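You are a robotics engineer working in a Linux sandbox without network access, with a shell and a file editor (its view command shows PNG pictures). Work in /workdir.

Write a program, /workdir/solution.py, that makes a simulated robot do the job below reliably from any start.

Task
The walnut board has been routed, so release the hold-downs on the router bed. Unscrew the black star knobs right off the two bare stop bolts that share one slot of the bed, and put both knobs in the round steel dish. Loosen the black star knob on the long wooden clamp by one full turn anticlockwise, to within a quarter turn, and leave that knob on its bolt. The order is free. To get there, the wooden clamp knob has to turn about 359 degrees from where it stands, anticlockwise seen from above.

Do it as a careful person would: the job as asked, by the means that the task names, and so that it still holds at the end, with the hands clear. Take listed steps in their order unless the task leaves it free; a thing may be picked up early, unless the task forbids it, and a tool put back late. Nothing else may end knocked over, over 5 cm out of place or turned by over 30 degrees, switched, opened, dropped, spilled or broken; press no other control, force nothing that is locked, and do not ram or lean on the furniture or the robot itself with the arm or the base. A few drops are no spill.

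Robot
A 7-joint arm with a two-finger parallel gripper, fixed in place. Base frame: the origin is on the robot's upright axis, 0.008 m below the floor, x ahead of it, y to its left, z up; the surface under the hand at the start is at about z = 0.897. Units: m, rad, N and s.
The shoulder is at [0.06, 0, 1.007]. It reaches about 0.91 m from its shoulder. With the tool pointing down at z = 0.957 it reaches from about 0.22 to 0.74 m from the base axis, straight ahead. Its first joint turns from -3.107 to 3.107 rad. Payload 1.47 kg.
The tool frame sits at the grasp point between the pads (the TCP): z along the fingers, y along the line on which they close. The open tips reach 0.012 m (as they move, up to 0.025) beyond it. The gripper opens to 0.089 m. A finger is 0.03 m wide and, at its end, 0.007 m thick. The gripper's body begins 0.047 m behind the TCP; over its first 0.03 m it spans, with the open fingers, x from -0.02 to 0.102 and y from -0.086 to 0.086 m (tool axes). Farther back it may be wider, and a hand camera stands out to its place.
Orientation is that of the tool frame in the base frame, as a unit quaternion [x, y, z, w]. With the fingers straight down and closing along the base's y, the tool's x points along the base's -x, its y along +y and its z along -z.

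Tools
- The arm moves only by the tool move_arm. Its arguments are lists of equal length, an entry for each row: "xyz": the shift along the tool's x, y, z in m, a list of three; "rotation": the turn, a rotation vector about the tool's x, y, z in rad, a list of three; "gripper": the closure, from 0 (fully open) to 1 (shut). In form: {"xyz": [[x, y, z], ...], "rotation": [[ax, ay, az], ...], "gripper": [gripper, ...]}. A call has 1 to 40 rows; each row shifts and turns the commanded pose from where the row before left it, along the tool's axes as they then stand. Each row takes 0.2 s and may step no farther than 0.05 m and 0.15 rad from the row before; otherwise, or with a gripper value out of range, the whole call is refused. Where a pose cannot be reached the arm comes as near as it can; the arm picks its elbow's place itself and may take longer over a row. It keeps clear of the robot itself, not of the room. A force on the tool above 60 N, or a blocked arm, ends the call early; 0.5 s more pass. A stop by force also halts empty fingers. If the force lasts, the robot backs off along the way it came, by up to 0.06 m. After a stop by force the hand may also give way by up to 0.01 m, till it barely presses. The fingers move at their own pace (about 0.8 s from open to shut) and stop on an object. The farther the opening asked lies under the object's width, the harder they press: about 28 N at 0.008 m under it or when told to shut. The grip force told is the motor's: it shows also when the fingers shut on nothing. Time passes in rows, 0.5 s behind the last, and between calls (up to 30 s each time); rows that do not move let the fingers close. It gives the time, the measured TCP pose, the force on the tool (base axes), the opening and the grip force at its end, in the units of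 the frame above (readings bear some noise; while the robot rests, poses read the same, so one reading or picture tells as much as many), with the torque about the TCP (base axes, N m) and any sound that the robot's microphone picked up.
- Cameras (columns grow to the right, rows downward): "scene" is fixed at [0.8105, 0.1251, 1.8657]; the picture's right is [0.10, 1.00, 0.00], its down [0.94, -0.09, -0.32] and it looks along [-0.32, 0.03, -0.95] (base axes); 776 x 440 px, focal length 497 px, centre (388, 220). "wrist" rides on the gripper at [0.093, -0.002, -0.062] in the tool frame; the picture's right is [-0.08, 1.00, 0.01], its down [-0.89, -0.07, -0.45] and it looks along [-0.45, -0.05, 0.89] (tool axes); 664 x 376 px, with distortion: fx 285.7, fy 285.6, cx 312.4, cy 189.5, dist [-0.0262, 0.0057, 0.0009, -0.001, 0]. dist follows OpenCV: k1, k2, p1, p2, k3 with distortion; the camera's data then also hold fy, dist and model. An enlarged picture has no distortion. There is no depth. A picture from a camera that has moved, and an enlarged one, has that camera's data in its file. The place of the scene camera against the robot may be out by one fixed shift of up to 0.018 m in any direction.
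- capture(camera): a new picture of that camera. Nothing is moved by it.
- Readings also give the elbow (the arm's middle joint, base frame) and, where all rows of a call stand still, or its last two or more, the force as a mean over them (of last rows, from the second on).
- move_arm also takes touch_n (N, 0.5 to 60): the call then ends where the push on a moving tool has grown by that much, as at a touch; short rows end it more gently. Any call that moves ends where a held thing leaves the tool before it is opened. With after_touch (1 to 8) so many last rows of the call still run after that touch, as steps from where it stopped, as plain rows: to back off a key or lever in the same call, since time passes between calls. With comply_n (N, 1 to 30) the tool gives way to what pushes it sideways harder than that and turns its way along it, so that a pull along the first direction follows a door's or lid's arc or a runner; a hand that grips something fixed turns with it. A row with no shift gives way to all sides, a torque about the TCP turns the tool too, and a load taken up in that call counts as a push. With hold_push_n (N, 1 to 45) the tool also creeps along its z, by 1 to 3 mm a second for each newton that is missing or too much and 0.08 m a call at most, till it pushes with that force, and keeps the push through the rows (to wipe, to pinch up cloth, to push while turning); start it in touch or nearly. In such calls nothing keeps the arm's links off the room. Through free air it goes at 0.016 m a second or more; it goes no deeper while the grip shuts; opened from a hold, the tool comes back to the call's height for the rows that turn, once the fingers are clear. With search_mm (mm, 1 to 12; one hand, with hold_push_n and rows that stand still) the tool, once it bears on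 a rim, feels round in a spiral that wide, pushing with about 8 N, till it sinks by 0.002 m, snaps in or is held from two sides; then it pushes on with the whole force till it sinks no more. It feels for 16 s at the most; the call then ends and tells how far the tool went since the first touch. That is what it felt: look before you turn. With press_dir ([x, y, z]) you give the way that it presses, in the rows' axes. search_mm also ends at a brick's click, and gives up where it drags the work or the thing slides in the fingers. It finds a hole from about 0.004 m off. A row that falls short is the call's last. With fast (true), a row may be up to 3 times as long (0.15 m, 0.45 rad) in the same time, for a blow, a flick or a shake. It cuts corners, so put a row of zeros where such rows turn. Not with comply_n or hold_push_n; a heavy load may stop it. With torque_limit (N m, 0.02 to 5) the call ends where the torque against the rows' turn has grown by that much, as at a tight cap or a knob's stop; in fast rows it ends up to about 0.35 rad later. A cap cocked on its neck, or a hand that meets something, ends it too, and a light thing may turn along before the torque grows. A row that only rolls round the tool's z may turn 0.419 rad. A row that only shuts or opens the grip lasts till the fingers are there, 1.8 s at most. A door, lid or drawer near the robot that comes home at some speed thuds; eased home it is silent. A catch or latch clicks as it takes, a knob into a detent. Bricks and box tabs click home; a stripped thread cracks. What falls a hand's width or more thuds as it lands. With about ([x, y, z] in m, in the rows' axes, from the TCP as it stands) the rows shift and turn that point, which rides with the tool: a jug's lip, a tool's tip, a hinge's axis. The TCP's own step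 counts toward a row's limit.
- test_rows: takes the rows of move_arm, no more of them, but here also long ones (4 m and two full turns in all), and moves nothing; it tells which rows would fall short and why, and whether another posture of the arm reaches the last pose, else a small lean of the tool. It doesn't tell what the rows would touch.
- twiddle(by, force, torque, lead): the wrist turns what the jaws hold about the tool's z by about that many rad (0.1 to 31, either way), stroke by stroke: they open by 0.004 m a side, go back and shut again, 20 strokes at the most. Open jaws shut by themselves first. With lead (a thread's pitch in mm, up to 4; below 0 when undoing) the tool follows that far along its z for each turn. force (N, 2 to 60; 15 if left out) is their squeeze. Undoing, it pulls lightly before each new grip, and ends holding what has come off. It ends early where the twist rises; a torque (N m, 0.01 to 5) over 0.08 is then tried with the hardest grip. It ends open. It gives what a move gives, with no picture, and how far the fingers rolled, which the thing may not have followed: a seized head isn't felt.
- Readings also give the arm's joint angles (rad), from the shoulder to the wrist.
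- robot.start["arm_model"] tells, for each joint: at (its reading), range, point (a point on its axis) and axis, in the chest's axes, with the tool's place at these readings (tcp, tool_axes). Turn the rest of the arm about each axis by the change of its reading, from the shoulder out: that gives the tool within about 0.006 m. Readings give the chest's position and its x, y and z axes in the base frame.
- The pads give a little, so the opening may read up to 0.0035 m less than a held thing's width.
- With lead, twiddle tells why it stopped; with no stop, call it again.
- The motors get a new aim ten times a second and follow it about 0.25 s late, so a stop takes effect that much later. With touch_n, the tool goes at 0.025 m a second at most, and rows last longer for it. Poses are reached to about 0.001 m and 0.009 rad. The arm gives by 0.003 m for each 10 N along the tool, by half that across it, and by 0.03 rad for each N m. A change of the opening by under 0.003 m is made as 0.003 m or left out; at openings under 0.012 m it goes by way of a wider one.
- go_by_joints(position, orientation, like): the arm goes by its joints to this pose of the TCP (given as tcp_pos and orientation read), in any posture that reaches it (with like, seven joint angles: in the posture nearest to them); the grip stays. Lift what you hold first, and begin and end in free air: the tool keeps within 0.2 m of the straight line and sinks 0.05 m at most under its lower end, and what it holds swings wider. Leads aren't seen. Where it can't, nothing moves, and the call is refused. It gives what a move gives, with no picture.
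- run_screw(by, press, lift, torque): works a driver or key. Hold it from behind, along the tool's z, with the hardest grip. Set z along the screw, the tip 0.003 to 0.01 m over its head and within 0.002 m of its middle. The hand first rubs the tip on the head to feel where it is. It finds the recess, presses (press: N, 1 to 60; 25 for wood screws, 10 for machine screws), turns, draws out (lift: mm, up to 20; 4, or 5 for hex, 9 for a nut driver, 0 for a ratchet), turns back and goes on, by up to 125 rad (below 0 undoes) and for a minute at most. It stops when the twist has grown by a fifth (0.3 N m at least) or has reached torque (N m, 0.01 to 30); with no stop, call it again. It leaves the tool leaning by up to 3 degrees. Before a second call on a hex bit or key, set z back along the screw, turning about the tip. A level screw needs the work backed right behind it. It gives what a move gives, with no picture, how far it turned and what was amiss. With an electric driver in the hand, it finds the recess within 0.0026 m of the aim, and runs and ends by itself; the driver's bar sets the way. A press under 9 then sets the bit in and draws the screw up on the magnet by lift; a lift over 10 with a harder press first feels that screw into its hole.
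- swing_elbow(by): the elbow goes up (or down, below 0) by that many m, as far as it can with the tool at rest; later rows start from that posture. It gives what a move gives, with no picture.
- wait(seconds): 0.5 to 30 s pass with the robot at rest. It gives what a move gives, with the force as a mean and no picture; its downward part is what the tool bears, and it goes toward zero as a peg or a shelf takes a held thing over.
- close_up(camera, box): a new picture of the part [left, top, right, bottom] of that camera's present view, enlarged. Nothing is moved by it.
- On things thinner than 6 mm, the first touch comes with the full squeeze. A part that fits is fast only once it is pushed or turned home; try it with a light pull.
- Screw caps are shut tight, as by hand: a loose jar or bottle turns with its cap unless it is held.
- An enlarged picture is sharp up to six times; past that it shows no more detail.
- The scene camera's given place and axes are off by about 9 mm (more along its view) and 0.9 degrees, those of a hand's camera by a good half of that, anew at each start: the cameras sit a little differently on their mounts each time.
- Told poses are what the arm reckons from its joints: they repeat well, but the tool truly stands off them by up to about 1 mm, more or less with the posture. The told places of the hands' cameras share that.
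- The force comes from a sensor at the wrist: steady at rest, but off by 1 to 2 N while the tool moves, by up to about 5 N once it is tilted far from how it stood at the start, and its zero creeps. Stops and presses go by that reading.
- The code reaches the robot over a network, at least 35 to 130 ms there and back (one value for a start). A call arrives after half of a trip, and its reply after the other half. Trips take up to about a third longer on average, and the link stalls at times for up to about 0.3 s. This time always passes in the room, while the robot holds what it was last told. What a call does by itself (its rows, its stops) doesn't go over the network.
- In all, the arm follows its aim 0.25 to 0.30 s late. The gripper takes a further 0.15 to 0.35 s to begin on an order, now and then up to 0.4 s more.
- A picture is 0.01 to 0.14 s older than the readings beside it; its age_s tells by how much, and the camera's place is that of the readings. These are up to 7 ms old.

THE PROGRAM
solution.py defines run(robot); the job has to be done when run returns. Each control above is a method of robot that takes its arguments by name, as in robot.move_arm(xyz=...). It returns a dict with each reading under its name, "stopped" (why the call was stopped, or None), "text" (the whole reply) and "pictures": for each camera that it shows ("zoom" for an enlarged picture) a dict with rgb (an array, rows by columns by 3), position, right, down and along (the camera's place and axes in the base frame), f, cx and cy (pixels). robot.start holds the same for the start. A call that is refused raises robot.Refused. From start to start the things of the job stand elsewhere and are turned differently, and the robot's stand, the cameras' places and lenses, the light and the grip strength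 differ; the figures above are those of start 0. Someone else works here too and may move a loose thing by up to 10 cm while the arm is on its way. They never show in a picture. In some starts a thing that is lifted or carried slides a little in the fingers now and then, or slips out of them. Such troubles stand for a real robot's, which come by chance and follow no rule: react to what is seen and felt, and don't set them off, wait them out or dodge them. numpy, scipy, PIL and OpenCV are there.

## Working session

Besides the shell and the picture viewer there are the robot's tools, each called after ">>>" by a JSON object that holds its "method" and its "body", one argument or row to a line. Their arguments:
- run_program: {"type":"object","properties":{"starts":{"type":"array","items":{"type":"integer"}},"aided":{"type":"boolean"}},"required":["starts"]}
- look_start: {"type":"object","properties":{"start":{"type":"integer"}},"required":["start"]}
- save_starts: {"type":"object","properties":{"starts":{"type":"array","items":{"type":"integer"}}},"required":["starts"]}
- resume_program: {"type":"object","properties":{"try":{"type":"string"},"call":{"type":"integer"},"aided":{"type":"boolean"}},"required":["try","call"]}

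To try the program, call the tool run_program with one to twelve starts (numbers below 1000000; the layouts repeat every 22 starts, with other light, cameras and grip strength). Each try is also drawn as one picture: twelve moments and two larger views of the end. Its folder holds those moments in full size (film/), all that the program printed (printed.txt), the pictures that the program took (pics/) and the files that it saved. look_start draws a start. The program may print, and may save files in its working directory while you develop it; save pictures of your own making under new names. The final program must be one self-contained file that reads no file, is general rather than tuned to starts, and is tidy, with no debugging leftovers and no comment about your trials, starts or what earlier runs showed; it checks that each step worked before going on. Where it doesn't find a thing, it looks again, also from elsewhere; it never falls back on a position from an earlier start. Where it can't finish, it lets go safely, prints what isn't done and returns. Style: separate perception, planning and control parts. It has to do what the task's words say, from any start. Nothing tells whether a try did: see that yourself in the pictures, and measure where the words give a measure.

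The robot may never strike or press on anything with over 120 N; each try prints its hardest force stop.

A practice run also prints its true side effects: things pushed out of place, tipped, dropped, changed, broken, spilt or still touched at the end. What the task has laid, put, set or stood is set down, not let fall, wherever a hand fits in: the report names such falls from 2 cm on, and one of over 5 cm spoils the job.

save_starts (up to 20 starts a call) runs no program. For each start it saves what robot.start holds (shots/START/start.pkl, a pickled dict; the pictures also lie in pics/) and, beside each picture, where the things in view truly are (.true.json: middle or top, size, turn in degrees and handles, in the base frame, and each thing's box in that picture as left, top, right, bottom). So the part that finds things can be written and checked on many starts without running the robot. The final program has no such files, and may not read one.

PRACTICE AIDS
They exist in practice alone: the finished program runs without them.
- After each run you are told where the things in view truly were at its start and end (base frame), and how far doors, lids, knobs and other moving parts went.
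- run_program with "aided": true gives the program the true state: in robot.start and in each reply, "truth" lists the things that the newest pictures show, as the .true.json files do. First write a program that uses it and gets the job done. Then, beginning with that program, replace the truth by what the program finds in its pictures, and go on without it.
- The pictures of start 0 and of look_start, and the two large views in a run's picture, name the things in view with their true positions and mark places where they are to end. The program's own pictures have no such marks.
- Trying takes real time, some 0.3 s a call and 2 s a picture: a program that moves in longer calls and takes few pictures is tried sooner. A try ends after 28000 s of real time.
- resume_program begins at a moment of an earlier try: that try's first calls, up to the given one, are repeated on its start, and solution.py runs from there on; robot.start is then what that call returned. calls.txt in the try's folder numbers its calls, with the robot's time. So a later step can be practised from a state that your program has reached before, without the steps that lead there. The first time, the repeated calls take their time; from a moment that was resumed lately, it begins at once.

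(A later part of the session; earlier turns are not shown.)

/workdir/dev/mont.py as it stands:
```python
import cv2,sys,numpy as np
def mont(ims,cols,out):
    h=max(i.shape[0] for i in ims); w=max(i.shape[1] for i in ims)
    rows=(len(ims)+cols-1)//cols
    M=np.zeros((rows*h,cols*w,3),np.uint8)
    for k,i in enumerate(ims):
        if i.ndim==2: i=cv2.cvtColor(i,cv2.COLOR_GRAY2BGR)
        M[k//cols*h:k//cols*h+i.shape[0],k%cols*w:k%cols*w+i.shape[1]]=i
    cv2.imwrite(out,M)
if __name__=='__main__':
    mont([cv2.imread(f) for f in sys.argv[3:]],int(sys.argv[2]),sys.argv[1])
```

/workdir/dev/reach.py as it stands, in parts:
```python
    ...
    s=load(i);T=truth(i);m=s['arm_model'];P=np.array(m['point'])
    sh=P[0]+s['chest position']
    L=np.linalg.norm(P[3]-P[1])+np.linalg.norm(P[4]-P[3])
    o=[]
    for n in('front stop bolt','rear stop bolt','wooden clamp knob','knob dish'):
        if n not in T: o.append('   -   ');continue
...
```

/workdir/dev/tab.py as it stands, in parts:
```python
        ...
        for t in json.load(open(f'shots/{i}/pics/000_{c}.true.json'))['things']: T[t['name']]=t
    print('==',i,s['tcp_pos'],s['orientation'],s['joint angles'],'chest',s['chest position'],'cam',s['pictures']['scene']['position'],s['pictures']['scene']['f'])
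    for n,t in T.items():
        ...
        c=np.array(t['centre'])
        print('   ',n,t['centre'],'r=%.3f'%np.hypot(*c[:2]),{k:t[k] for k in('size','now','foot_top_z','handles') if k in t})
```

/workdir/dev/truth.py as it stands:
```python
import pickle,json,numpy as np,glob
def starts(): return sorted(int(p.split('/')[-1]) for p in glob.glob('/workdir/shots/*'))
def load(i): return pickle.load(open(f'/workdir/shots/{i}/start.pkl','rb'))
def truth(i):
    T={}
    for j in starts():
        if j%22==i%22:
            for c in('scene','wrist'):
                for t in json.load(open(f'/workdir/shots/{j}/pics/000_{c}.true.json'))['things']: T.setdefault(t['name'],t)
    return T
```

View /workdir/dev/m1.png

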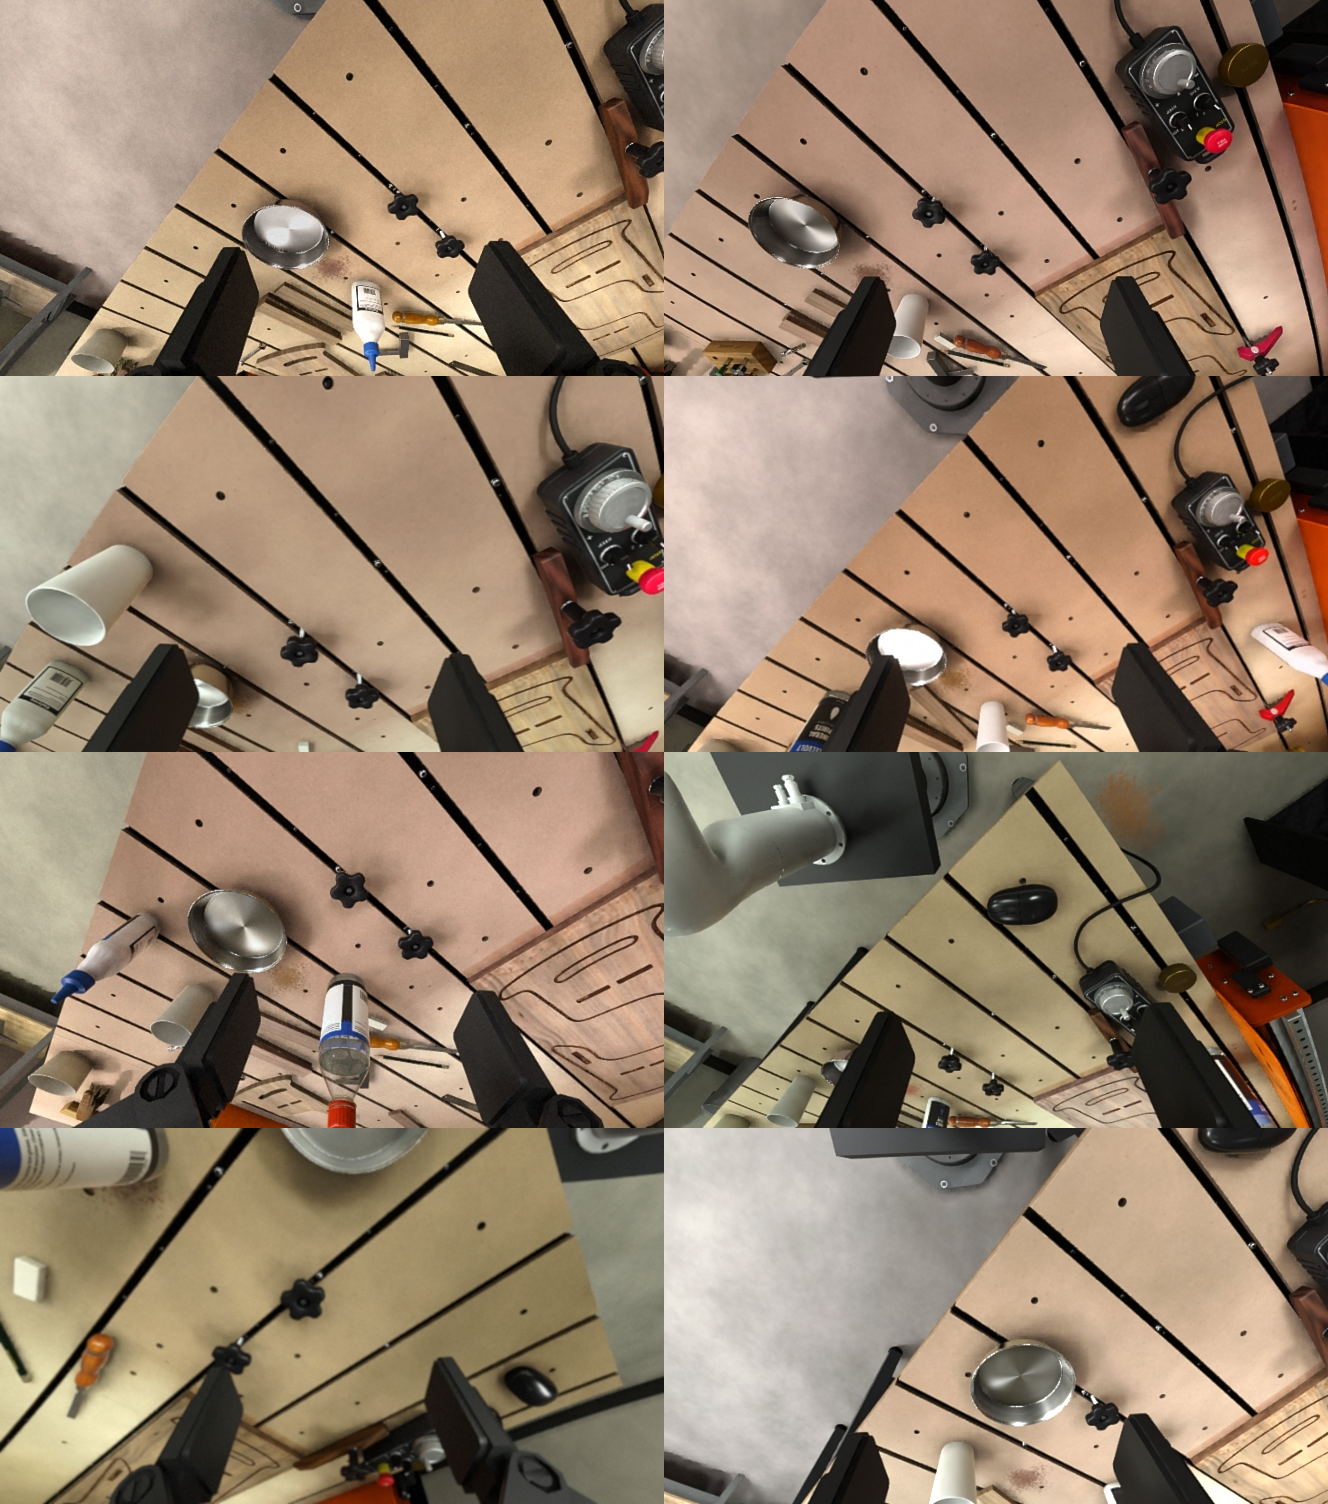

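```bash
cd /workdir/dev; cat > ortho_all.py <<'E'
from truth import *
from mont import mont
import cv2
ims=[]
for i in range(22):
    s=load(i);T=truth(i);p=s['pictures']['scene']
    f=np.array(T['front stop bolt']['centre']);bed=T['knob dish']['foot_top_z'][0]
    a=np.array(T['front stop bolt']['axis']);a/=np.linalg.norm(a);b=np.cross([0,0,1],a)
    res=0.0025
    u,v=np.meshgrid(np.arange(0.5,-0.45,-res),np.arange(0.45,-0.3,-res))
    P=f+u[...,None]*b+v[...,None]*a;P[...,2]=bed
    d=P-p['position'];z=d@p['along']
    x=(d@p['right'])/z*p['f']+p['cx'];y=(d@p['down'])/z*p['f']+p['cy']
    im=cv2.remap(p['rgb'][...,::-1].copy(),x.astype('f4'),y.astype('f4'),1)
    def px(q): q=np.array(q)-f; return int((0.5-q@b)/res),int((0.45-q@a)/res)
    for n in('front stop bolt','rear stop bolt','wooden clamp knob','knob dish'):
        if n in T:
            cv2.circle(im,px(T[n]['centre']),int(.12/res),(0,255,0),1)
    cv2.line(im,px(f),px([0.06,0,0]),(255,0,0),1)
    cv2.putText(im,str(i),(5,20),0,.7,(0,255,255),2)
    ims.append(im)
mont(ims,4,'m1.png')
E
python3 ortho_all.py
```

```text
(no output)
```

View /workdir/dev/m1.png

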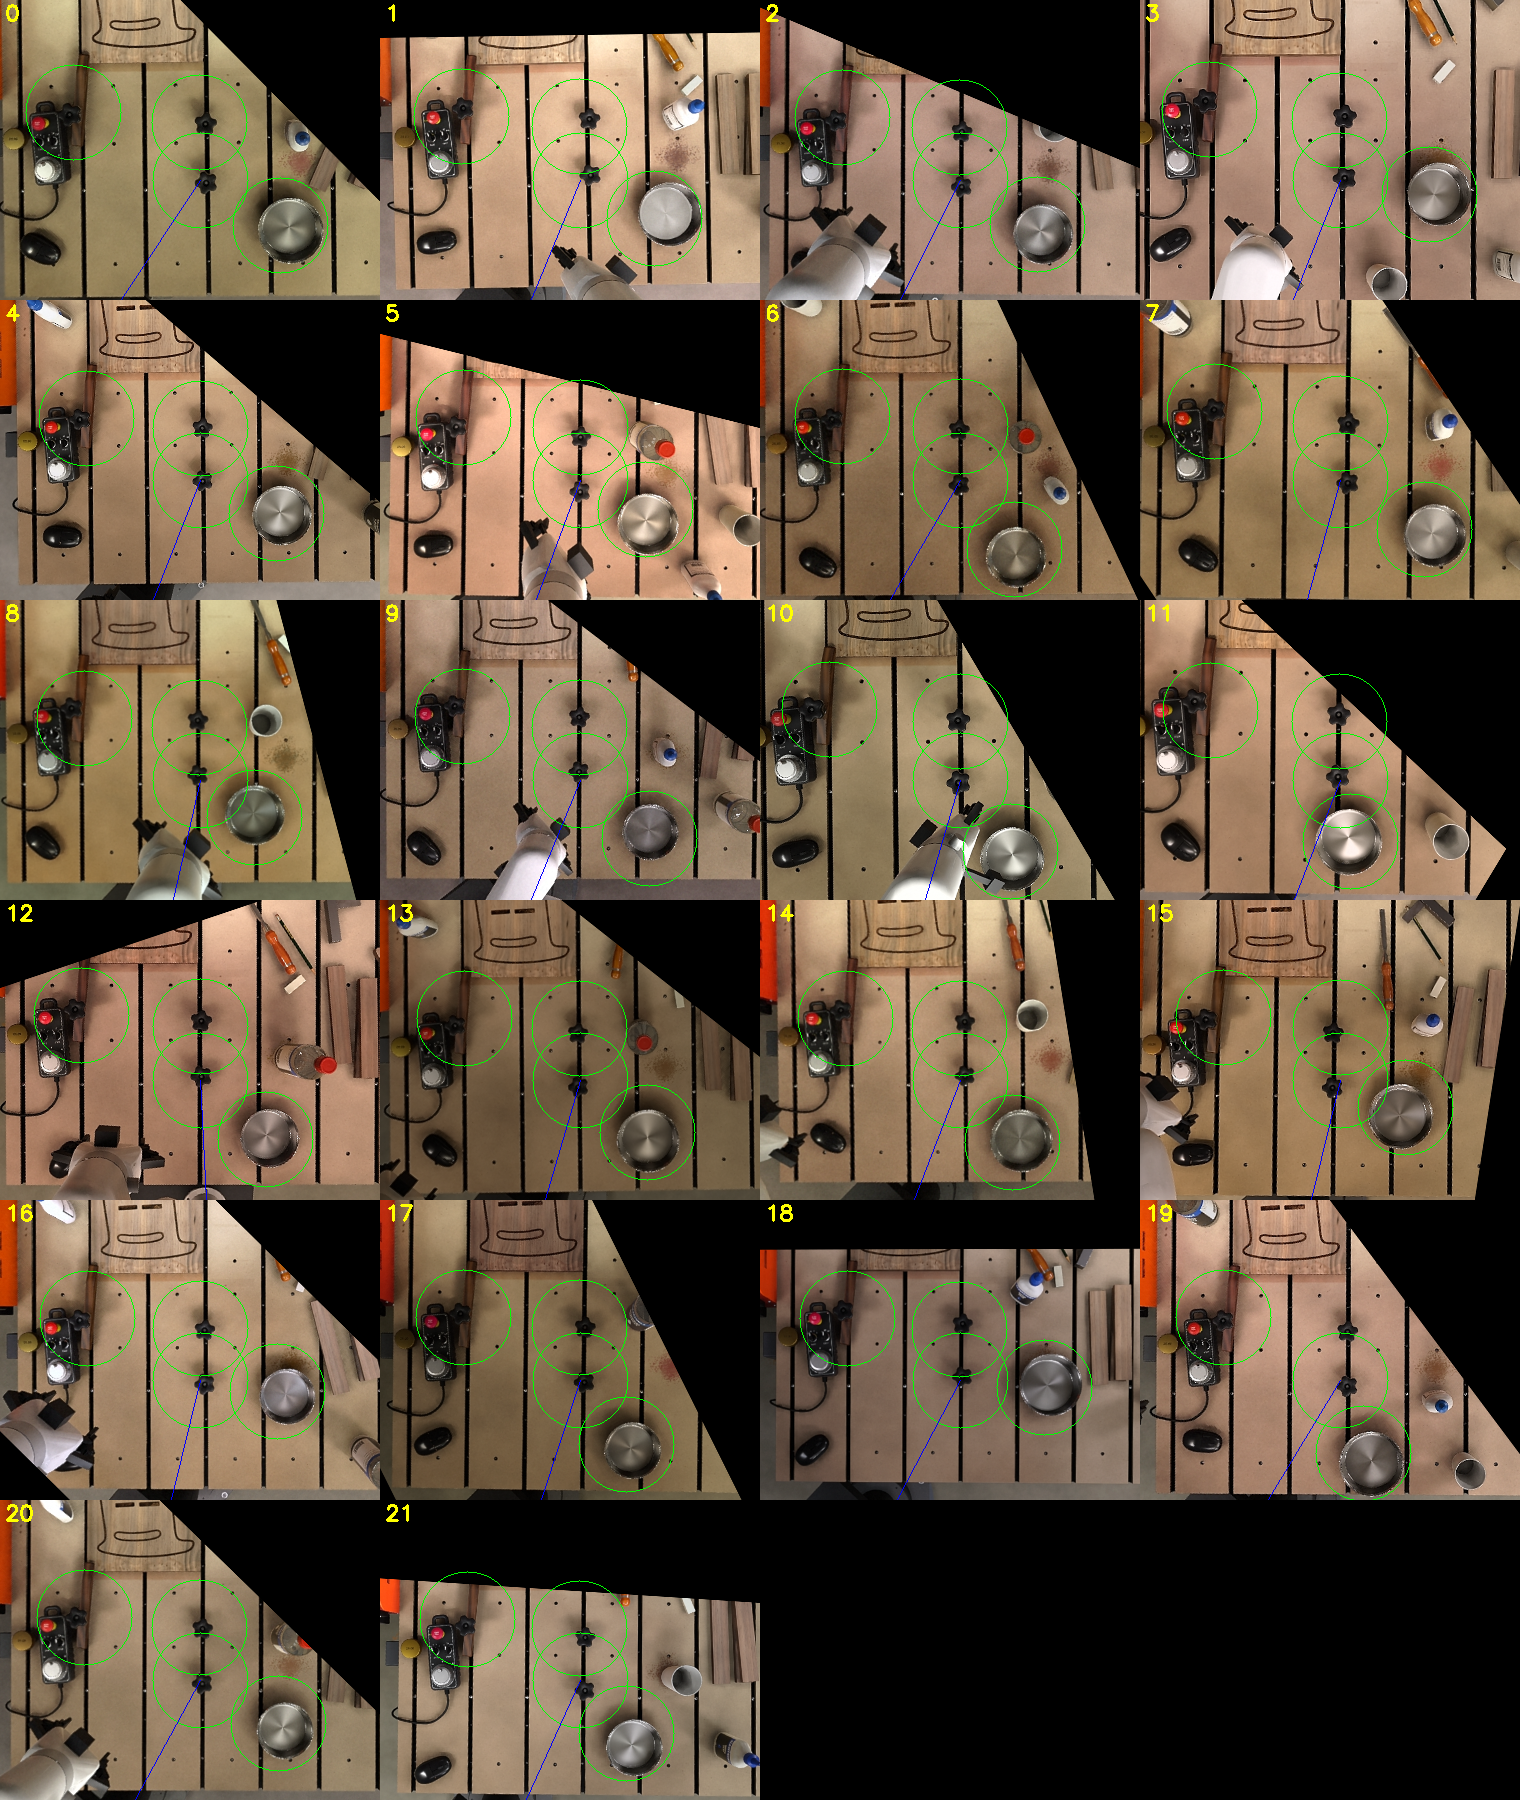

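```bash
cd /workdir; cat > dev/base.py <<'E'
import numpy as np, pickle, cv2
from scipy.spatial.transform import Rotation as Rot
def hand(heading, lean=0.0):
    h=np.array([np.cos(heading),np.sin(heading),0]);up=np.array([0,0,1.])
    x=np.cos(lean)*h+np.sin(lean)*up; z=np.sin(lean)*h-np.cos(lean)*up
    return np.stack([x,np.cross(z,x),z],1)
class Arm:
    def __init__(s,robot):
        s.robot=robot; s.take(robot.start); s.cp,s.cR=s.p.copy(),s.R.copy(); s.g=0.0
    def take(s,r):
        s.r=r; s.p=np.array(r['tcp_pos']); s.R=Rot.from_quat(r['orientation']).as_matrix(); return r
    def log(s,tag):
        r=s.r
        print(tag,'t',r['time_s'],'p',r['tcp_pos'],'err',np.round((s.p-s.cp)*1e3,1),np.round(np.degrees(Rot.from_matrix(s.R@s.cR.T).as_rotvec()),1),'F',r['wrist_force'],'T',r['torque'],'w',r['width'],'ff',r['finger_force'],'j7',r['joint angles'][6],r['stopped'] or '')
    def go(s,p=None,R=None,g=None,step=0.04,turn=0.14,still=0,**kw):
        p=s.cp if p is None else np.array(p,float); R=s.cR if R is None else R
        if g is not None: s.g=g
        rv=Rot.from_matrix(s.cR.T@R).as_rotvec()
        n=max(1,int(np.ceil(max(np.linalg.norm(p-s.cp)/step,np.linalg.norm(rv)/turn))))
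        xyz=[];rot=[];Rc=s.cR
        for i in range(n):
            xyz.append((Rc.T@(p-s.cp)/n).tolist());rot.append((rv/n).tolist());Rc=Rc@Rot.from_rotvec(rv/n).as_matrix()
        xyz+=[[0,0,0]]*still;rot+=[[0,0,0]]*still
        s.cp,s.cR=p.copy(),R.copy()
        return s.take(s.robot.move_arm(xyz=xyz,rotation=rot,gripper=[s.g]*len(xyz),**kw))
E
cat dev/base.py > solution.py; cat >> solution.py <<'E'
def run(robot):
    T={t['name']:t for t in robot.start['truth']} if isinstance(robot.start['truth'],list) else {t['name']:t for t in robot.start['truth']['things']}
    k=T['front stop knob']; c=np.array(k['handles'][0]); top=k['foot_top_z'][1]
    a=Arm(robot)
    h0=np.radians(60)
    r=a.go([c[0],c[1],top+0.10],hand(np.radians(170)));a.log('above')
    print(r['text']); print(r.keys(), r['pictures'].keys())
    r=a.go([c[0],c[1],top+0.03]);a.log('above')
    r=robot.capture(camera='wrist'); print(r.keys(), r['text'])
    r=robot.close_up(camera='wrist',box=[250,80,410,240]); print(r.keys(), r['text'], {k:(v if k!='rgb' else v.shape) for k,v in r['pictures']['zoom'].items()})
    a.go(R=hand(h0));a.log('turned')
    r=robot.capture(camera='wrist')
    a.go([c[0],c[1],top-0.002],g=0.2,touch_n=8);a.log('down')
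    r=robot.capture(camera='wrist')
    a.go(g=1.0);a.log('grip')
    a.go(still=2);a.log('grip')
    r=robot.capture(camera='wrist')
    for i in range(1,5):
        a.go(R=hand(h0+np.radians(36*i)),still=2);a.log('turn')
    r=robot.capture(camera='wrist')
    print([t for t in r['truth'] if 'front' in t['name']])
    a.go(g=0.2);a.log('open')
    a.go(R=hand(h0+np.radians(72)));a.log('back')
    r=a.take(robot.twiddle(by=-25,force=20,torque=1.0,lead=-1.25));print(r['text'])
    r=robot.capture(camera='wrist')
    print([t for t in r['truth'] if 'front' in t['name']])
E
```

```text
(no output)
```

>>> {"method": "run_program", "body": {
  "starts": [4],
  "aided": true
}}

```text
start 4: the program ran to its end; ended at 89 s after 20 calls; force stops 0; side effects: the hand isn't clear of front stop/cap; picture: runs/004_start4/film.png
truly, at the start (base frame, m): front stop bolt middle [0.547, 0.179, 0.814], slid to -0.4188 (shut -0.426, open 0.891); knob dish middle [0.61, -0.02, 0.826], turned -166.0 degrees; rear stop bolt middle [0.644, 0.263, 0.814], slid to -0.577 (shut -0.713, open 0.604); wooden clamp knob middle [0.475, 0.492, 0.865], turned to -129.2 degrees (shut -180.0, open 1800.0); front stop knob middle [0.547, 0.18, 0.832], turned -49.0 degrees; primary mouse button middle [0.235, 0.336, 0.827], slid to -0.0 (shut 0.0, open 0.001); scroll wheel middle [0.225, 0.329, 0.827], turned to 0.0 degrees (shut 0.0, open 360.0); secondary mouse button middle [0.216, 0.323, 0.827], slid to -0.0 (shut 0.0, open 0.001); computer mouse middle [0.211, 0.35, 0.823], turned -56.0 degrees; jog wheel middle [0.348, 0.459, 0.852], turned to 0.0 degrees (shut 0.0, open 360.0); rear stop knob middle [0.645, 0.263, 0.832], turned -49.0 degrees; step selector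 dial middle [0.4, 0.491, 0.853], turned to 0.0 degrees (shut -35.0, open 35.0); axis selector dial middle [0.377, 0.512, 0.853], turned to -15.0 degrees (shut -45.0, open 45.0); jog pendant middle [0.383, 0.496, 0.825], turned -44.0 degrees
truly, at the end (base frame, m): front stop bolt middle [0.546, 0.178, 0.814], slid to -0.4206 (shut -0.426, open 0.891); knob dish middle [0.61, -0.02, 0.826], turned -166.0 degrees; rear stop bolt middle [0.644, 0.263, 0.814], slid to -0.577 (shut -0.713, open 0.604); wooden clamp knob middle [0.475, 0.492, 0.865], turned to -129.2 degrees (shut -180.0, open 1800.0); front stop knob middle [0.547, 0.178, 0.835], turned 175.0 degrees; rear stop knob middle [0.645, 0.263, 0.832], turned -49.0 degrees; seat slat middle [0.836, 0.018, 0.812], turned 25.0 degrees; wooden clamp arm middle [0.495, 0.506, 0.823], turned to 0.0 degrees (shut 0.0, open 80.0); jog wheel middle [0.348, 0.459, 0.852], turned to 0.0 degrees (shut 0.0, open 360.0); step selector dial middle [0.4, 0.491, 0.853], turned to 0.0 degrees (shut -35.0, open 35.0); primary mouse button middle [0.235, 0.336, 0.827], slid to -0.0 (shut 0.0, open 0.001); jog pendant middle [0.383, 0.496, 0.825], turned -44.0 degrees; secondary mouse button middle [0.216, 0.323, 0.827], slid to -0.0 (shut 0.0, open 0.001); axis selector dial middle [0.377, 0.512, 0.853], turned to -15.0 degrees (shut -45.0, open 45.0); emergency stop button middle [0.417, 0.531, 0.861], slid to 0.0 (shut 0.0, open 0.004); computer mouse middle [0.211, 0.35, 0.823], turned -56.0 degrees
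truly, parts that move: front stop bolt slides from -426 (shut) to 891 (open) mm: -418.8 at the start, -420.6 to -418.8 on the way, -420.6 at the end; rear stop bolt slides from -713 (shut) to 604 (open) mm: -577 at the start, -577 to -577 on the way, -577 at the end; wooden clamp knob turns from -180 (shut) to 1800 (open) degrees: -129.2 at the start, -129.2 to -129.2 on the way, -129.2 at the end; primary mouse button slides from 0 (shut) to 1 (open) mm: -0 at the start, -0 to -0 on the way, -0 at the end; scroll wheel turns from 0 (shut) to 360 (open) degrees: 0 at the start, 0 to 0 on the way, 0 at the end; secondary mouse button slides from 0 (shut) to 1 (open) mm: -0 at the start, -0 to -0 on the way, -0 at the end; jog wheel turns from 0 (shut) to 360 (open) degrees: 0 at the start, 0 to 0 on the way, 0 at the end; step selector dial turns from -35 (shut) to 35 (open) degrees: 0 at the start, 0 to 0 on the way, 0 at the end
own t 8.9 p [0.5465, 0.1787, 0.8408] err [-0.5 -0.3 -0.2] [ 0.1 -0.1 -0.2] F [0.0, 0.3, 0.0] T [-0.05, -0.01, 0.0] w 0.0707 ff 0.0 j7 -1.07 
grip t 11.0 p [0.5472, 0.1779, 0.8412] err [ 0.2 -1.1  0.2] [-0.  -0.2 -0.2] F [1.6, -2.2, 1.8] T [0.0, -0.01, 0.04] w 0.048 ff 22.7 j7 -1.068 
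grip t 12.3 p [0.5472, 0.1779, 0.8412] err [ 0.2 -1.1  0.2] [-0.  -0.2 -0.2] F [1.6, -2.1, 1.8] T [-0.01, -0.01, 0.05] w 0.048 ff 22.4 j7 -1.068 
turn t 14.5 p [0.5476, 0.1777, 0.8412] err [ 0.6 -1.3  0.2] [-0.1 -0.1  0.2] F [1.8, -2.3, 1.7] T [-0.04, 0.01, -0.01] w 0.048 ff 23.4 j7 -1.637 
turn t 16.5 p [0.5477, 0.1781, 0.8412] err [ 0.7 -0.9  0.2] [-0.2 -0.1 -0.3] F [2.5, -2.3, 1.4] T [-0.05, 0.01, -0.01] w 0.048 ff 22.7 j7 -2.201 
turn t 18.6 p [0.5478, 0.1783, 0.8413] err [ 0.8 -0.7  0.3] [-0.4 -0.2  0.1] F [2.0, -2.3, 1.5] T [-0.07, -0.01, -0.01] w 0.048 ff 23.1 j7 -2.782 
turn t 20.6 p [0.5472, 0.1786, 0.8412] err [ 0.2 -0.4  0.2] [-0.2 -0.2  0.1] F [0.6, -2.2, 2.2] T [-0.23, -0.01, 0.0] w 0.048 ff 22.6 j7 -3.058 
[{'name': 'front stop bolt', 'centre': [0.547, 0.178, 0.814], 'handles': [[0.547, 0.178, 0.824]], 'moves': 'slides', 'axis': [0.75, 0.66, 0.0], 'now': -0.42, 'shut_open': [-0.426, 0.891]}, {'name': 'front stop knob', 'centre': [0.547, 0.177, 0.832], 'size': [0.048, 0.049, 0.023], 'yaw': 96.0, 'tilt': 0, 'foot_top_z': [0.821, 0.844], 'handles': [[0.547, 0.178, 0.838]]}]
open t 22.2 p [0.5465, 0.1788, 0.8406] err [-0.5 -0.2 -0.4] [-0.2 -0.2  0.1] F [-0.2, 0.1, 0.2] T [-0.02, -0.03, 0.0] w 0.0707 ff 0.1 j7 -3.056 
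back t 24.7 p [0.5466, 0.1785, 0.8406] err [-0.4 -0.5 -0.4] [-0.1  0.  -0.2] F [-0.3, 0.1, 0.0] T [-0.02, -0.05, 0.0] w 0.0707 ff 0.0 j7 -1.864 
time_s: 88.6
tcp_pos: [0.5462, 0.178, 0.8445]
orientation: [-0.272, 0.962, -0.005, 0.005]
wrist_force: [0.1, 0.2, 0.2]
mean force: [-0.21, -0.06, -0.02]
torque: [-0.03, 0.01, 0.0]
width: 0.0707
finger_force: 0.0
joint angles: [-0.368, 0.417, 0.778, 2.012, -0.401, 0.853, -3.06]
elbow: [0.2159, -0.0211, 1.26]
chest position: [0.0001, 0.0001, 1.007]
chest axes: [[1.0, 0.0, 0.0], [0.0, 1.0, 0.0], [0.0, 0.0, 1.0]]
fingers rolled: -13.963
strokes: 5
[{'name': 'front stop bolt', 'centre': [0.546, 0.178, 0.814], 'handles': [[0.546, 0.178, 0.824]], 'moves': 'slides', 'axis': [0.75, 0.66, 0.0], 'now': -0.4206, 'shut_open': [-0.426, 0.891]}, {'name': 'front stop knob', 'centre': [0.547, 0.178, 0.835], 'size': [0.048, 0.049, 0.023], 'yaw': 175.0, 'tilt': 0, 'foot_top_z': [0.824, 0.847], 'handles': [[0.546, 0.178, 0.841]]}]
```

```bash
cd /workdir/runs/004_start4; head -c 3500 printed.txt; ls pics; cat calls.txt | cut -c1-150 | head -30
```

```text
above t 2.0 p [0.5473, 0.1783, 0.9424] err [ 0.3 -0.7 -0.6] [-0.2  0.  -0.2] F [0.1, 0.4, 0.0] T [-0.07, 0.0, -0.01] w 0.0887 ff 0.0 j7 -2.735 
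time_s: 2.0
tcp_pos: [0.5473, 0.1783, 0.9424]
orientation: [0.089, 0.996, -0.002, 0.0]
wrist_force: [0.1, 0.4, 0.0]
torque: [-0.07, 0.0, -0.01]
width: 0.0887
finger_force: 0.0
joint angles: [1.007, 0.237, -0.71, 1.883, 0.171, 1.084, -2.735]
elbow: [0.147, 0.073, 1.2819]
joints allow a turn about the tool's z of: [6.283, -0.349]
chest position: [0.0001, 0.0001, 1.007]
chest axes: [[1.0, 0.0, 0.0], [0.0, 1.0, 0.0], [0.0, 0.0, 1.0]]
dict_keys(['stopped', 'text', 'time_s', 'tcp_pos', 'orientation', 'wrist_force', 'torque', 'width', 'finger_force', 'joint angles', 'elbow', "joints allow a turn about the tool's z of", 'chest position', 'chest axes', 'truth', 'pictures']) dict_keys([])
above t 3.1 p [0.5471, 0.1787, 0.8726] err [ 0.1 -0.3 -0.4] [-0.2 -0.1  0. ] F [0.2, 0.0, 0.0] T [0.0, 0.02, 0.0] w 0.0887 ff 0.1 j7 -2.808 
dict_keys(['stopped', 'text', 'taken', 'truth', 'pictures']) taken
dict_keys(['stopped', 'text', '2.34 times; it has an f, cx and cy of its own', 'truth', 'pictures']) 2.34 times; it has an f, cx and cy of its own {'position': array([0.4598, 0.1912, 0.9319]), 'right': array([0.1909, 0.981 , 0.0336]), 'down': array([ 0.8706, -0.185 ,  0.4559]), 'along': array([ 0.4534, -0.0578, -0.8894]), 'f': 572.0, 'cx': 348.3, 'cy': 263.5, 'age_s': 0.121, 'rgb': (377, 664, 3)}
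turned t 6.8 p [0.547, 0.1785, 0.8723] err [ 0.  -0.5 -0.7] [ 0.1 -0.1 -0.3] F [0.0, 0.3, -0.1] T [-0.04, 0.0, 0.0] w 0.0887 ff 0.1 j7 -1.035 
down t 8.9 p [0.5465, 0.1787, 0.8408] err [-0.5 -0.3 -0.2] [ 0.1 -0.1 -0.2] F [0.0, 0.3, 0.0] T [-0.05, -0.01, 0.0] w 0.0707 ff 0.0 j7 -1.07 
grip t 11.0 p [0.5472, 0.1779, 0.8412] err [ 0.2 -1.1  0.2] [-0.  -0.2 -0.2] F [1.6, -2.2, 1.8] T [0.0, -0.01, 0.04] w 0.048 ff 22.7 j7 -1.068 
grip t 12.3 p [0.5472, 0.1779, 0.8412] err [ 0.2 -1.1  0.2] [-0.  -0.2 -0.2] F [1.6, -2.1, 1.8] T [-0.01, -0.01, 0.05] w 0.048 ff 22.4 j7 -1.068 
turn t 14.5 p [0.5476, 0.1777, 0.8412] err [ 0.6 -1.3  0.2] [-0.1 -0.1  0.2] F [1.8, -2.3, 1.7] T [-0.04, 0.01, -0.01] w 0.048 ff 23.4 j7 -1.637 
turn t 16.5 p [0.5477, 0.1781, 0.8412] err [ 0.7 -0.9  0.2] [-0.2 -0.1 -0.3] F [2.5, -2.3, 1.4] T [-0.05, 0.01, -0.01] w 0.048 ff 22.7 j7 -2.201 
turn t 18.6 p [0.5478, 0.1783, 0.8413] err [ 0.8 -0.7  0.3] [-0.4 -0.2  0.1] F [2.0, -2.3, 1.5] T [-0.07, -0.01, -0.01] w 0.048 ff 23.1 j7 -2.782 
turn t 20.6 p [0.5472, 0.1786, 0.8412] err [ 0.2 -0.4  0.2] [-0.2 -0.2  0.1] F [0.6, -2.2, 2.2] T [-0.23, -0.01, 0.0] w 0.048 ff 22.6 j7 -3.058 
[{'name': 'front stop bolt', 'centre': [0.547, 0.178, 0.814], 'handles': [[0.547, 0.178, 0.824]], 'moves': 'slides', 'axis': [0.75, 0.66, 0.0], 'now': -0.42, 'shut_open': [-0.426, 0.891]}, {'name': 'front stop knob', 'centre': [0.547, 0.177, 0.832], 'size': [0.048, 0.049, 0.023], 'yaw': 96.0, 'tilt': 0, 'foot_top_z': [0.821, 0.844], 'handles': [[0.547, 0.178, 0.838]]}]
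open t 22.2 p [0.5465, 0.1788, 0.8406] err [-0.5 -0.2 -0.4] [-0.2 -0.2  0.1] F [-0.2, 0.1, 0.2] T [-0.02, -0.03, 0.0] w 0.0707 ff 0.1 j7 -3.056 
back t 24.7 p [0.5466, 0.1785, 0.8406] err [-0.4 -0.5 -0.4] [-0.1  0.  -0.2] F [-0.3, 0.1, 0.0] T [-0.02, -0.05, 0.0] w 0.0707 ff 0.0 j7 -1.864 
time_s: 88.6
tcp_pos: [0.5462, 0.178, 0.8445]
orientation: [-0.272, 0.962, -0.005, 0.005]
wrist_force: [0.1, 0.2, 0.2]
mean force: [-0.21, -0.06, -0.02]
torque: [-0.03, 0.01, 0.0]
width: 0.0707
finger_force: 0.0
joint angles: [-0.368, 0.41000_scene.json
000_scene.png
000_wrist.json
000_wrist.png
003_wrist.json
003_wrist.png
004_zoom.json
004_zoom.png
007_wrist.json
007_wrist.png
009_wrist.json
009_wrist.png
013_wrist.json
013_wrist.png
019_wrist.json
019_wrist.png
025_wrist.json
025_wrist.png
1 2.0 s move_arm
2 3.1 s move_arm
3 3.2 s capture
4 3.3 s close_up
5 6.8 s move_arm
6 6.9 s capture
7 8.9 s move_arm
8 9.0 s capture
9 11.0 s move_arm
10 12.3 s move_arm
11 12.4 s capture
12 14.5 s move_arm
13 16.5 s move_arm
14 18.6 s move_arm
15 20.6 s move_arm
16 20.8 s capture
17 22.2 s move_arm
18 24.7 s move_arm
19 88.6 s twiddle
20 88.7 s capture
```

View /workdir/runs/004_start4/film.png

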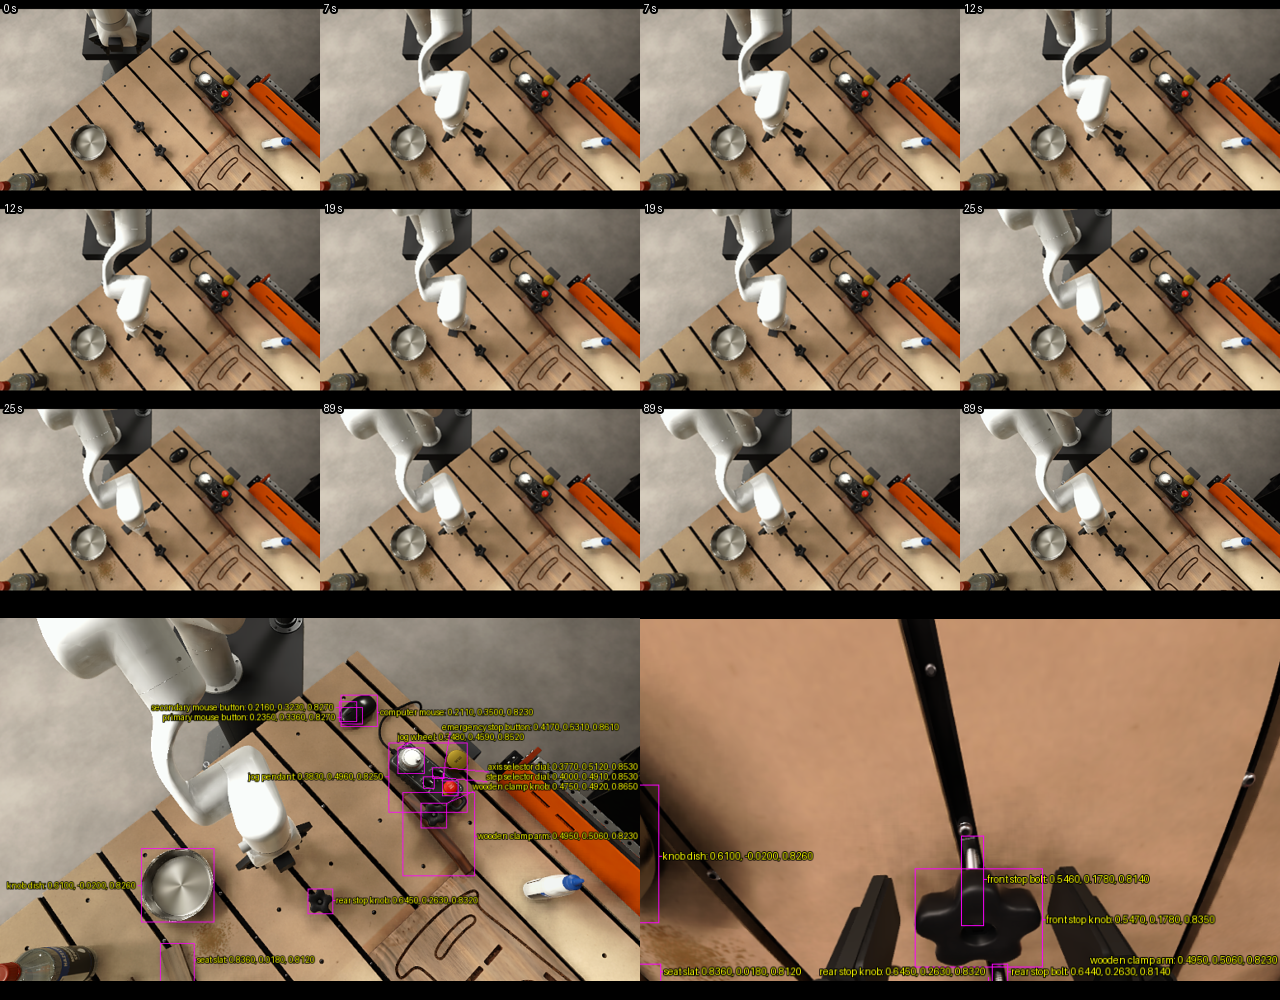

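```bash
cd /workdir; python3 dev/mont.py dev/m1.png 2 runs/004_start4/pics/{003_wrist,004_zoom,007_wrist,009_wrist,013_wrist,019_wrist}.png; cat runs/004_start4/pics/003_wrist.json; cd dev; python3 -c "
from truth import *
from scipy.spatial.transform import Rotation as Rot
for i in starts():
    s=load(i);p=s['pictures']['wrist'];R=Rot.from_quat(s['orientation']).as_matrix()
    print(i,np.round(R.T@(p['position']-s['tcp_pos']),3),np.round(R.T@p['along'],2),np.round(R.T@p['right'],2),p['f'],p['cx'],p['cy'],p['rgb'].shape,p.get('dist'),p.get('model'),s['pictures']['scene'].get('dist'))
" | head -24
```

```text
{"position": [0.4598, 0.1911, 0.9317], "right": [0.1911, 0.981, 0.0329], "down": [0.8709, -0.1849, 0.4553], "along": [0.4528, -0.0583, -0.8897], "f": 244.0, "cx": 337.0, "cy": 191.9, "fy": 243.7, "dist": [-0.0091, -0.008, -0.0, -0.0008, 0], "model": "radial", "age_s": 0.134}0 [ 0.093 -0.001 -0.061] [-0.45 -0.05  0.89] [-0.08  1.    0.01] 285.7 312.4 189.5 (376, 664, 3) [-0.0262  0.0057  0.0009 -0.001   0.    ] radial None
1 [ 0.086 -0.003 -0.064] [-0.54 -0.03  0.84] [-0.04  1.    0.01] 246.9 339.8 192.1 (376, 664, 3) [-0.0013 -0.0091  0.0007  0.      0.    ] radial None
2 [ 0.092 -0.004 -0.064] [-0.49 -0.04  0.87] [-0.02  1.    0.03] 269.7 324.9 196.1 (376, 664, 3) [-0.0049 -0.014   0.0001 -0.0018  0.    ] radial None
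3 [ 0.085  0.004 -0.06 ] [-0.53  0.01  0.85] [0.03 1.   0.  ] 271.1 329.6 195.6 (376, 664, 3) [-0.0205 -0.01   -0.0009 -0.0002  0.    ] radial None
4 [ 0.088 -0.003 -0.06 ] [-0.45  0.02  0.89] [-0.02  1.   -0.04] 244.0 337.0 191.9 (376, 664, 3) [-0.0091 -0.008  -0.     -0.0008  0.    ] radial None
5 [ 0.087 -0.003 -0.062] [-0.58 -0.02  0.82] [0.04 1.   0.05] 261.8 336.7 195.4 (376, 664, 3) [ 0.0105 -0.0062 -0.0017  0.0002  0.    ] radial None
6 [ 0.088  0.002 -0.061] [-0.49 -0.01  0.87] [-0.    1.    0.01] 277.7 331.0 199.3 (376, 664, 3) [-0.0104 -0.0028 -0.0002  0.0016  0.    ] radial None
7 [ 0.084 -0.    -0.061] [-0.54 -0.07  0.84] [-0.09  1.    0.03] 257.7 326.5 186.5 (376, 664, 3) [-0.0057 -0.0105  0.0009 -0.0009  0.    ] radial None
8 [ 0.09  -0.003 -0.059] [-0.56 -0.04  0.83] [0.02 1.   0.07] 257.3 334.8 177.6 (376, 664, 3) [ 0.0299 -0.0014  0.0015 -0.0011  0.    ] radial None
9 [ 0.09  -0.005 -0.059] [-0.51  0.03  0.86] [-0.06  1.   -0.08] 246.3 344.3 187.3 (376, 664, 3) [ 0.0277 -0.0152 -0.0005 -0.0019  0.    ] radial None
10 [ 0.09   0.002 -0.058] [-0.53 -0.02  0.85] [-0.06  1.   -0.02] 237.8 328.2 186.5 (376, 664, 3) [-0.038   0.0206  0.0012  0.0005  0.    ] radial None
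11 [ 0.093 -0.002 -0.064] [-0.47  0.03  0.88] [-0.03  1.   -0.05] 265.9 331.7 192.3 (376, 664, 3) [-0.016  -0.0055  0.001  -0.0005  0.    ] radial None
12 [ 0.093  0.004 -0.061] [-0.5  -0.05  0.87] [-0.07  1.    0.01] 231.1 318.9 176.7 (376, 664, 3) [ 0.0333 -0.0118 -0.0005  0.      0.    ] radial None
13 [ 0.089  0.005 -0.062] [-0.51 -0.03  0.86] [0.02 1.   0.05] 221.2 324.0 191.6 (376, 664, 3) [ 0.0361 -0.0008 -0.0012 -0.0009  0.    ] radial None
14 [ 0.083 -0.003 -0.06 ] [-0.58  0.01  0.81] [-0.04  1.   -0.04] 247.4 330.5 185.1 (376, 664, 3) [-0.0102 -0.0009 -0.0016  0.0009  0.    ] radial None
15 [ 0.086 -0.001 -0.063] [-0.48 -0.02  0.88] [0.02 1.   0.03] 240.4 323.1 190.1 (376, 664, 3) [ 0.0356 -0.0013  0.0014  0.0003  0.    ] radial None
16 [ 0.094 -0.003 -0.063] [-0.46  0.    0.89] [0.09 0.99 0.05] 272.1 345.8 189.9 (376, 664, 3) [ 0.0298 -0.0179  0.0019 -0.0019  0.    ] radial None
17 [ 0.095  0.005 -0.063] [-0.54  0.05  0.84] [-0.06  0.99 -0.09] 265.0 343.1 192.6 (376, 664, 3) [ 0.031   0.0098 -0.      0.0002  0.    ] radial None
18 [ 0.092 -0.002 -0.06 ] [-0.51 -0.    0.86] [-0.02  1.   -0.01] 240.1 328.0 196.4 (376, 664, 3) [-0.0042 -0.0066  0.0014 -0.0008  0.    ] radial None
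19 [ 0.089 -0.002 -0.061] [-0.52 -0.04  0.86] [0.07 0.99 0.09] 224.1 332.0 191.7 (376, 664, 3) [-0.0289  0.0263  0.0002 -0.0003  0.    ] radial None
20 [ 0.091 -0.006 -0.06 ] [-0.5  -0.04  0.86] [-0.02  1.    0.04] 228.4 349.2 188.0 (376, 664, 3) [ 0.0018  0.0075 -0.0003 -0.0008  0.    ] radial None
21 [ 0.088 -0.003 -0.062] [-0.54 -0.02  0.84] [0.07 1.   0.06] 275.3 312.1 191.7 (376, 664, 3) [-0.0358  0.0039  0.0011 -0.0002  0.    ] radial None
22 [ 0.089 -0.003 -0.059] [-0.51 -0.04  0.86] [-0.01  1.    0.04] 233.0 334.9 191.2 (376, 664, 3) [-0.0331  0.0204  0.0009 -0.0005  0.    ] radial None
23 [ 0.093 -0.006 -0.061] [-0.44  0.01  0.9 ] [-0.06  1.   -0.04] 254.0 333.8 187.0 (376, 664, 3) [ 0.0038  0.0237 -0.0009 -0.0002  0.    ] radial None
```

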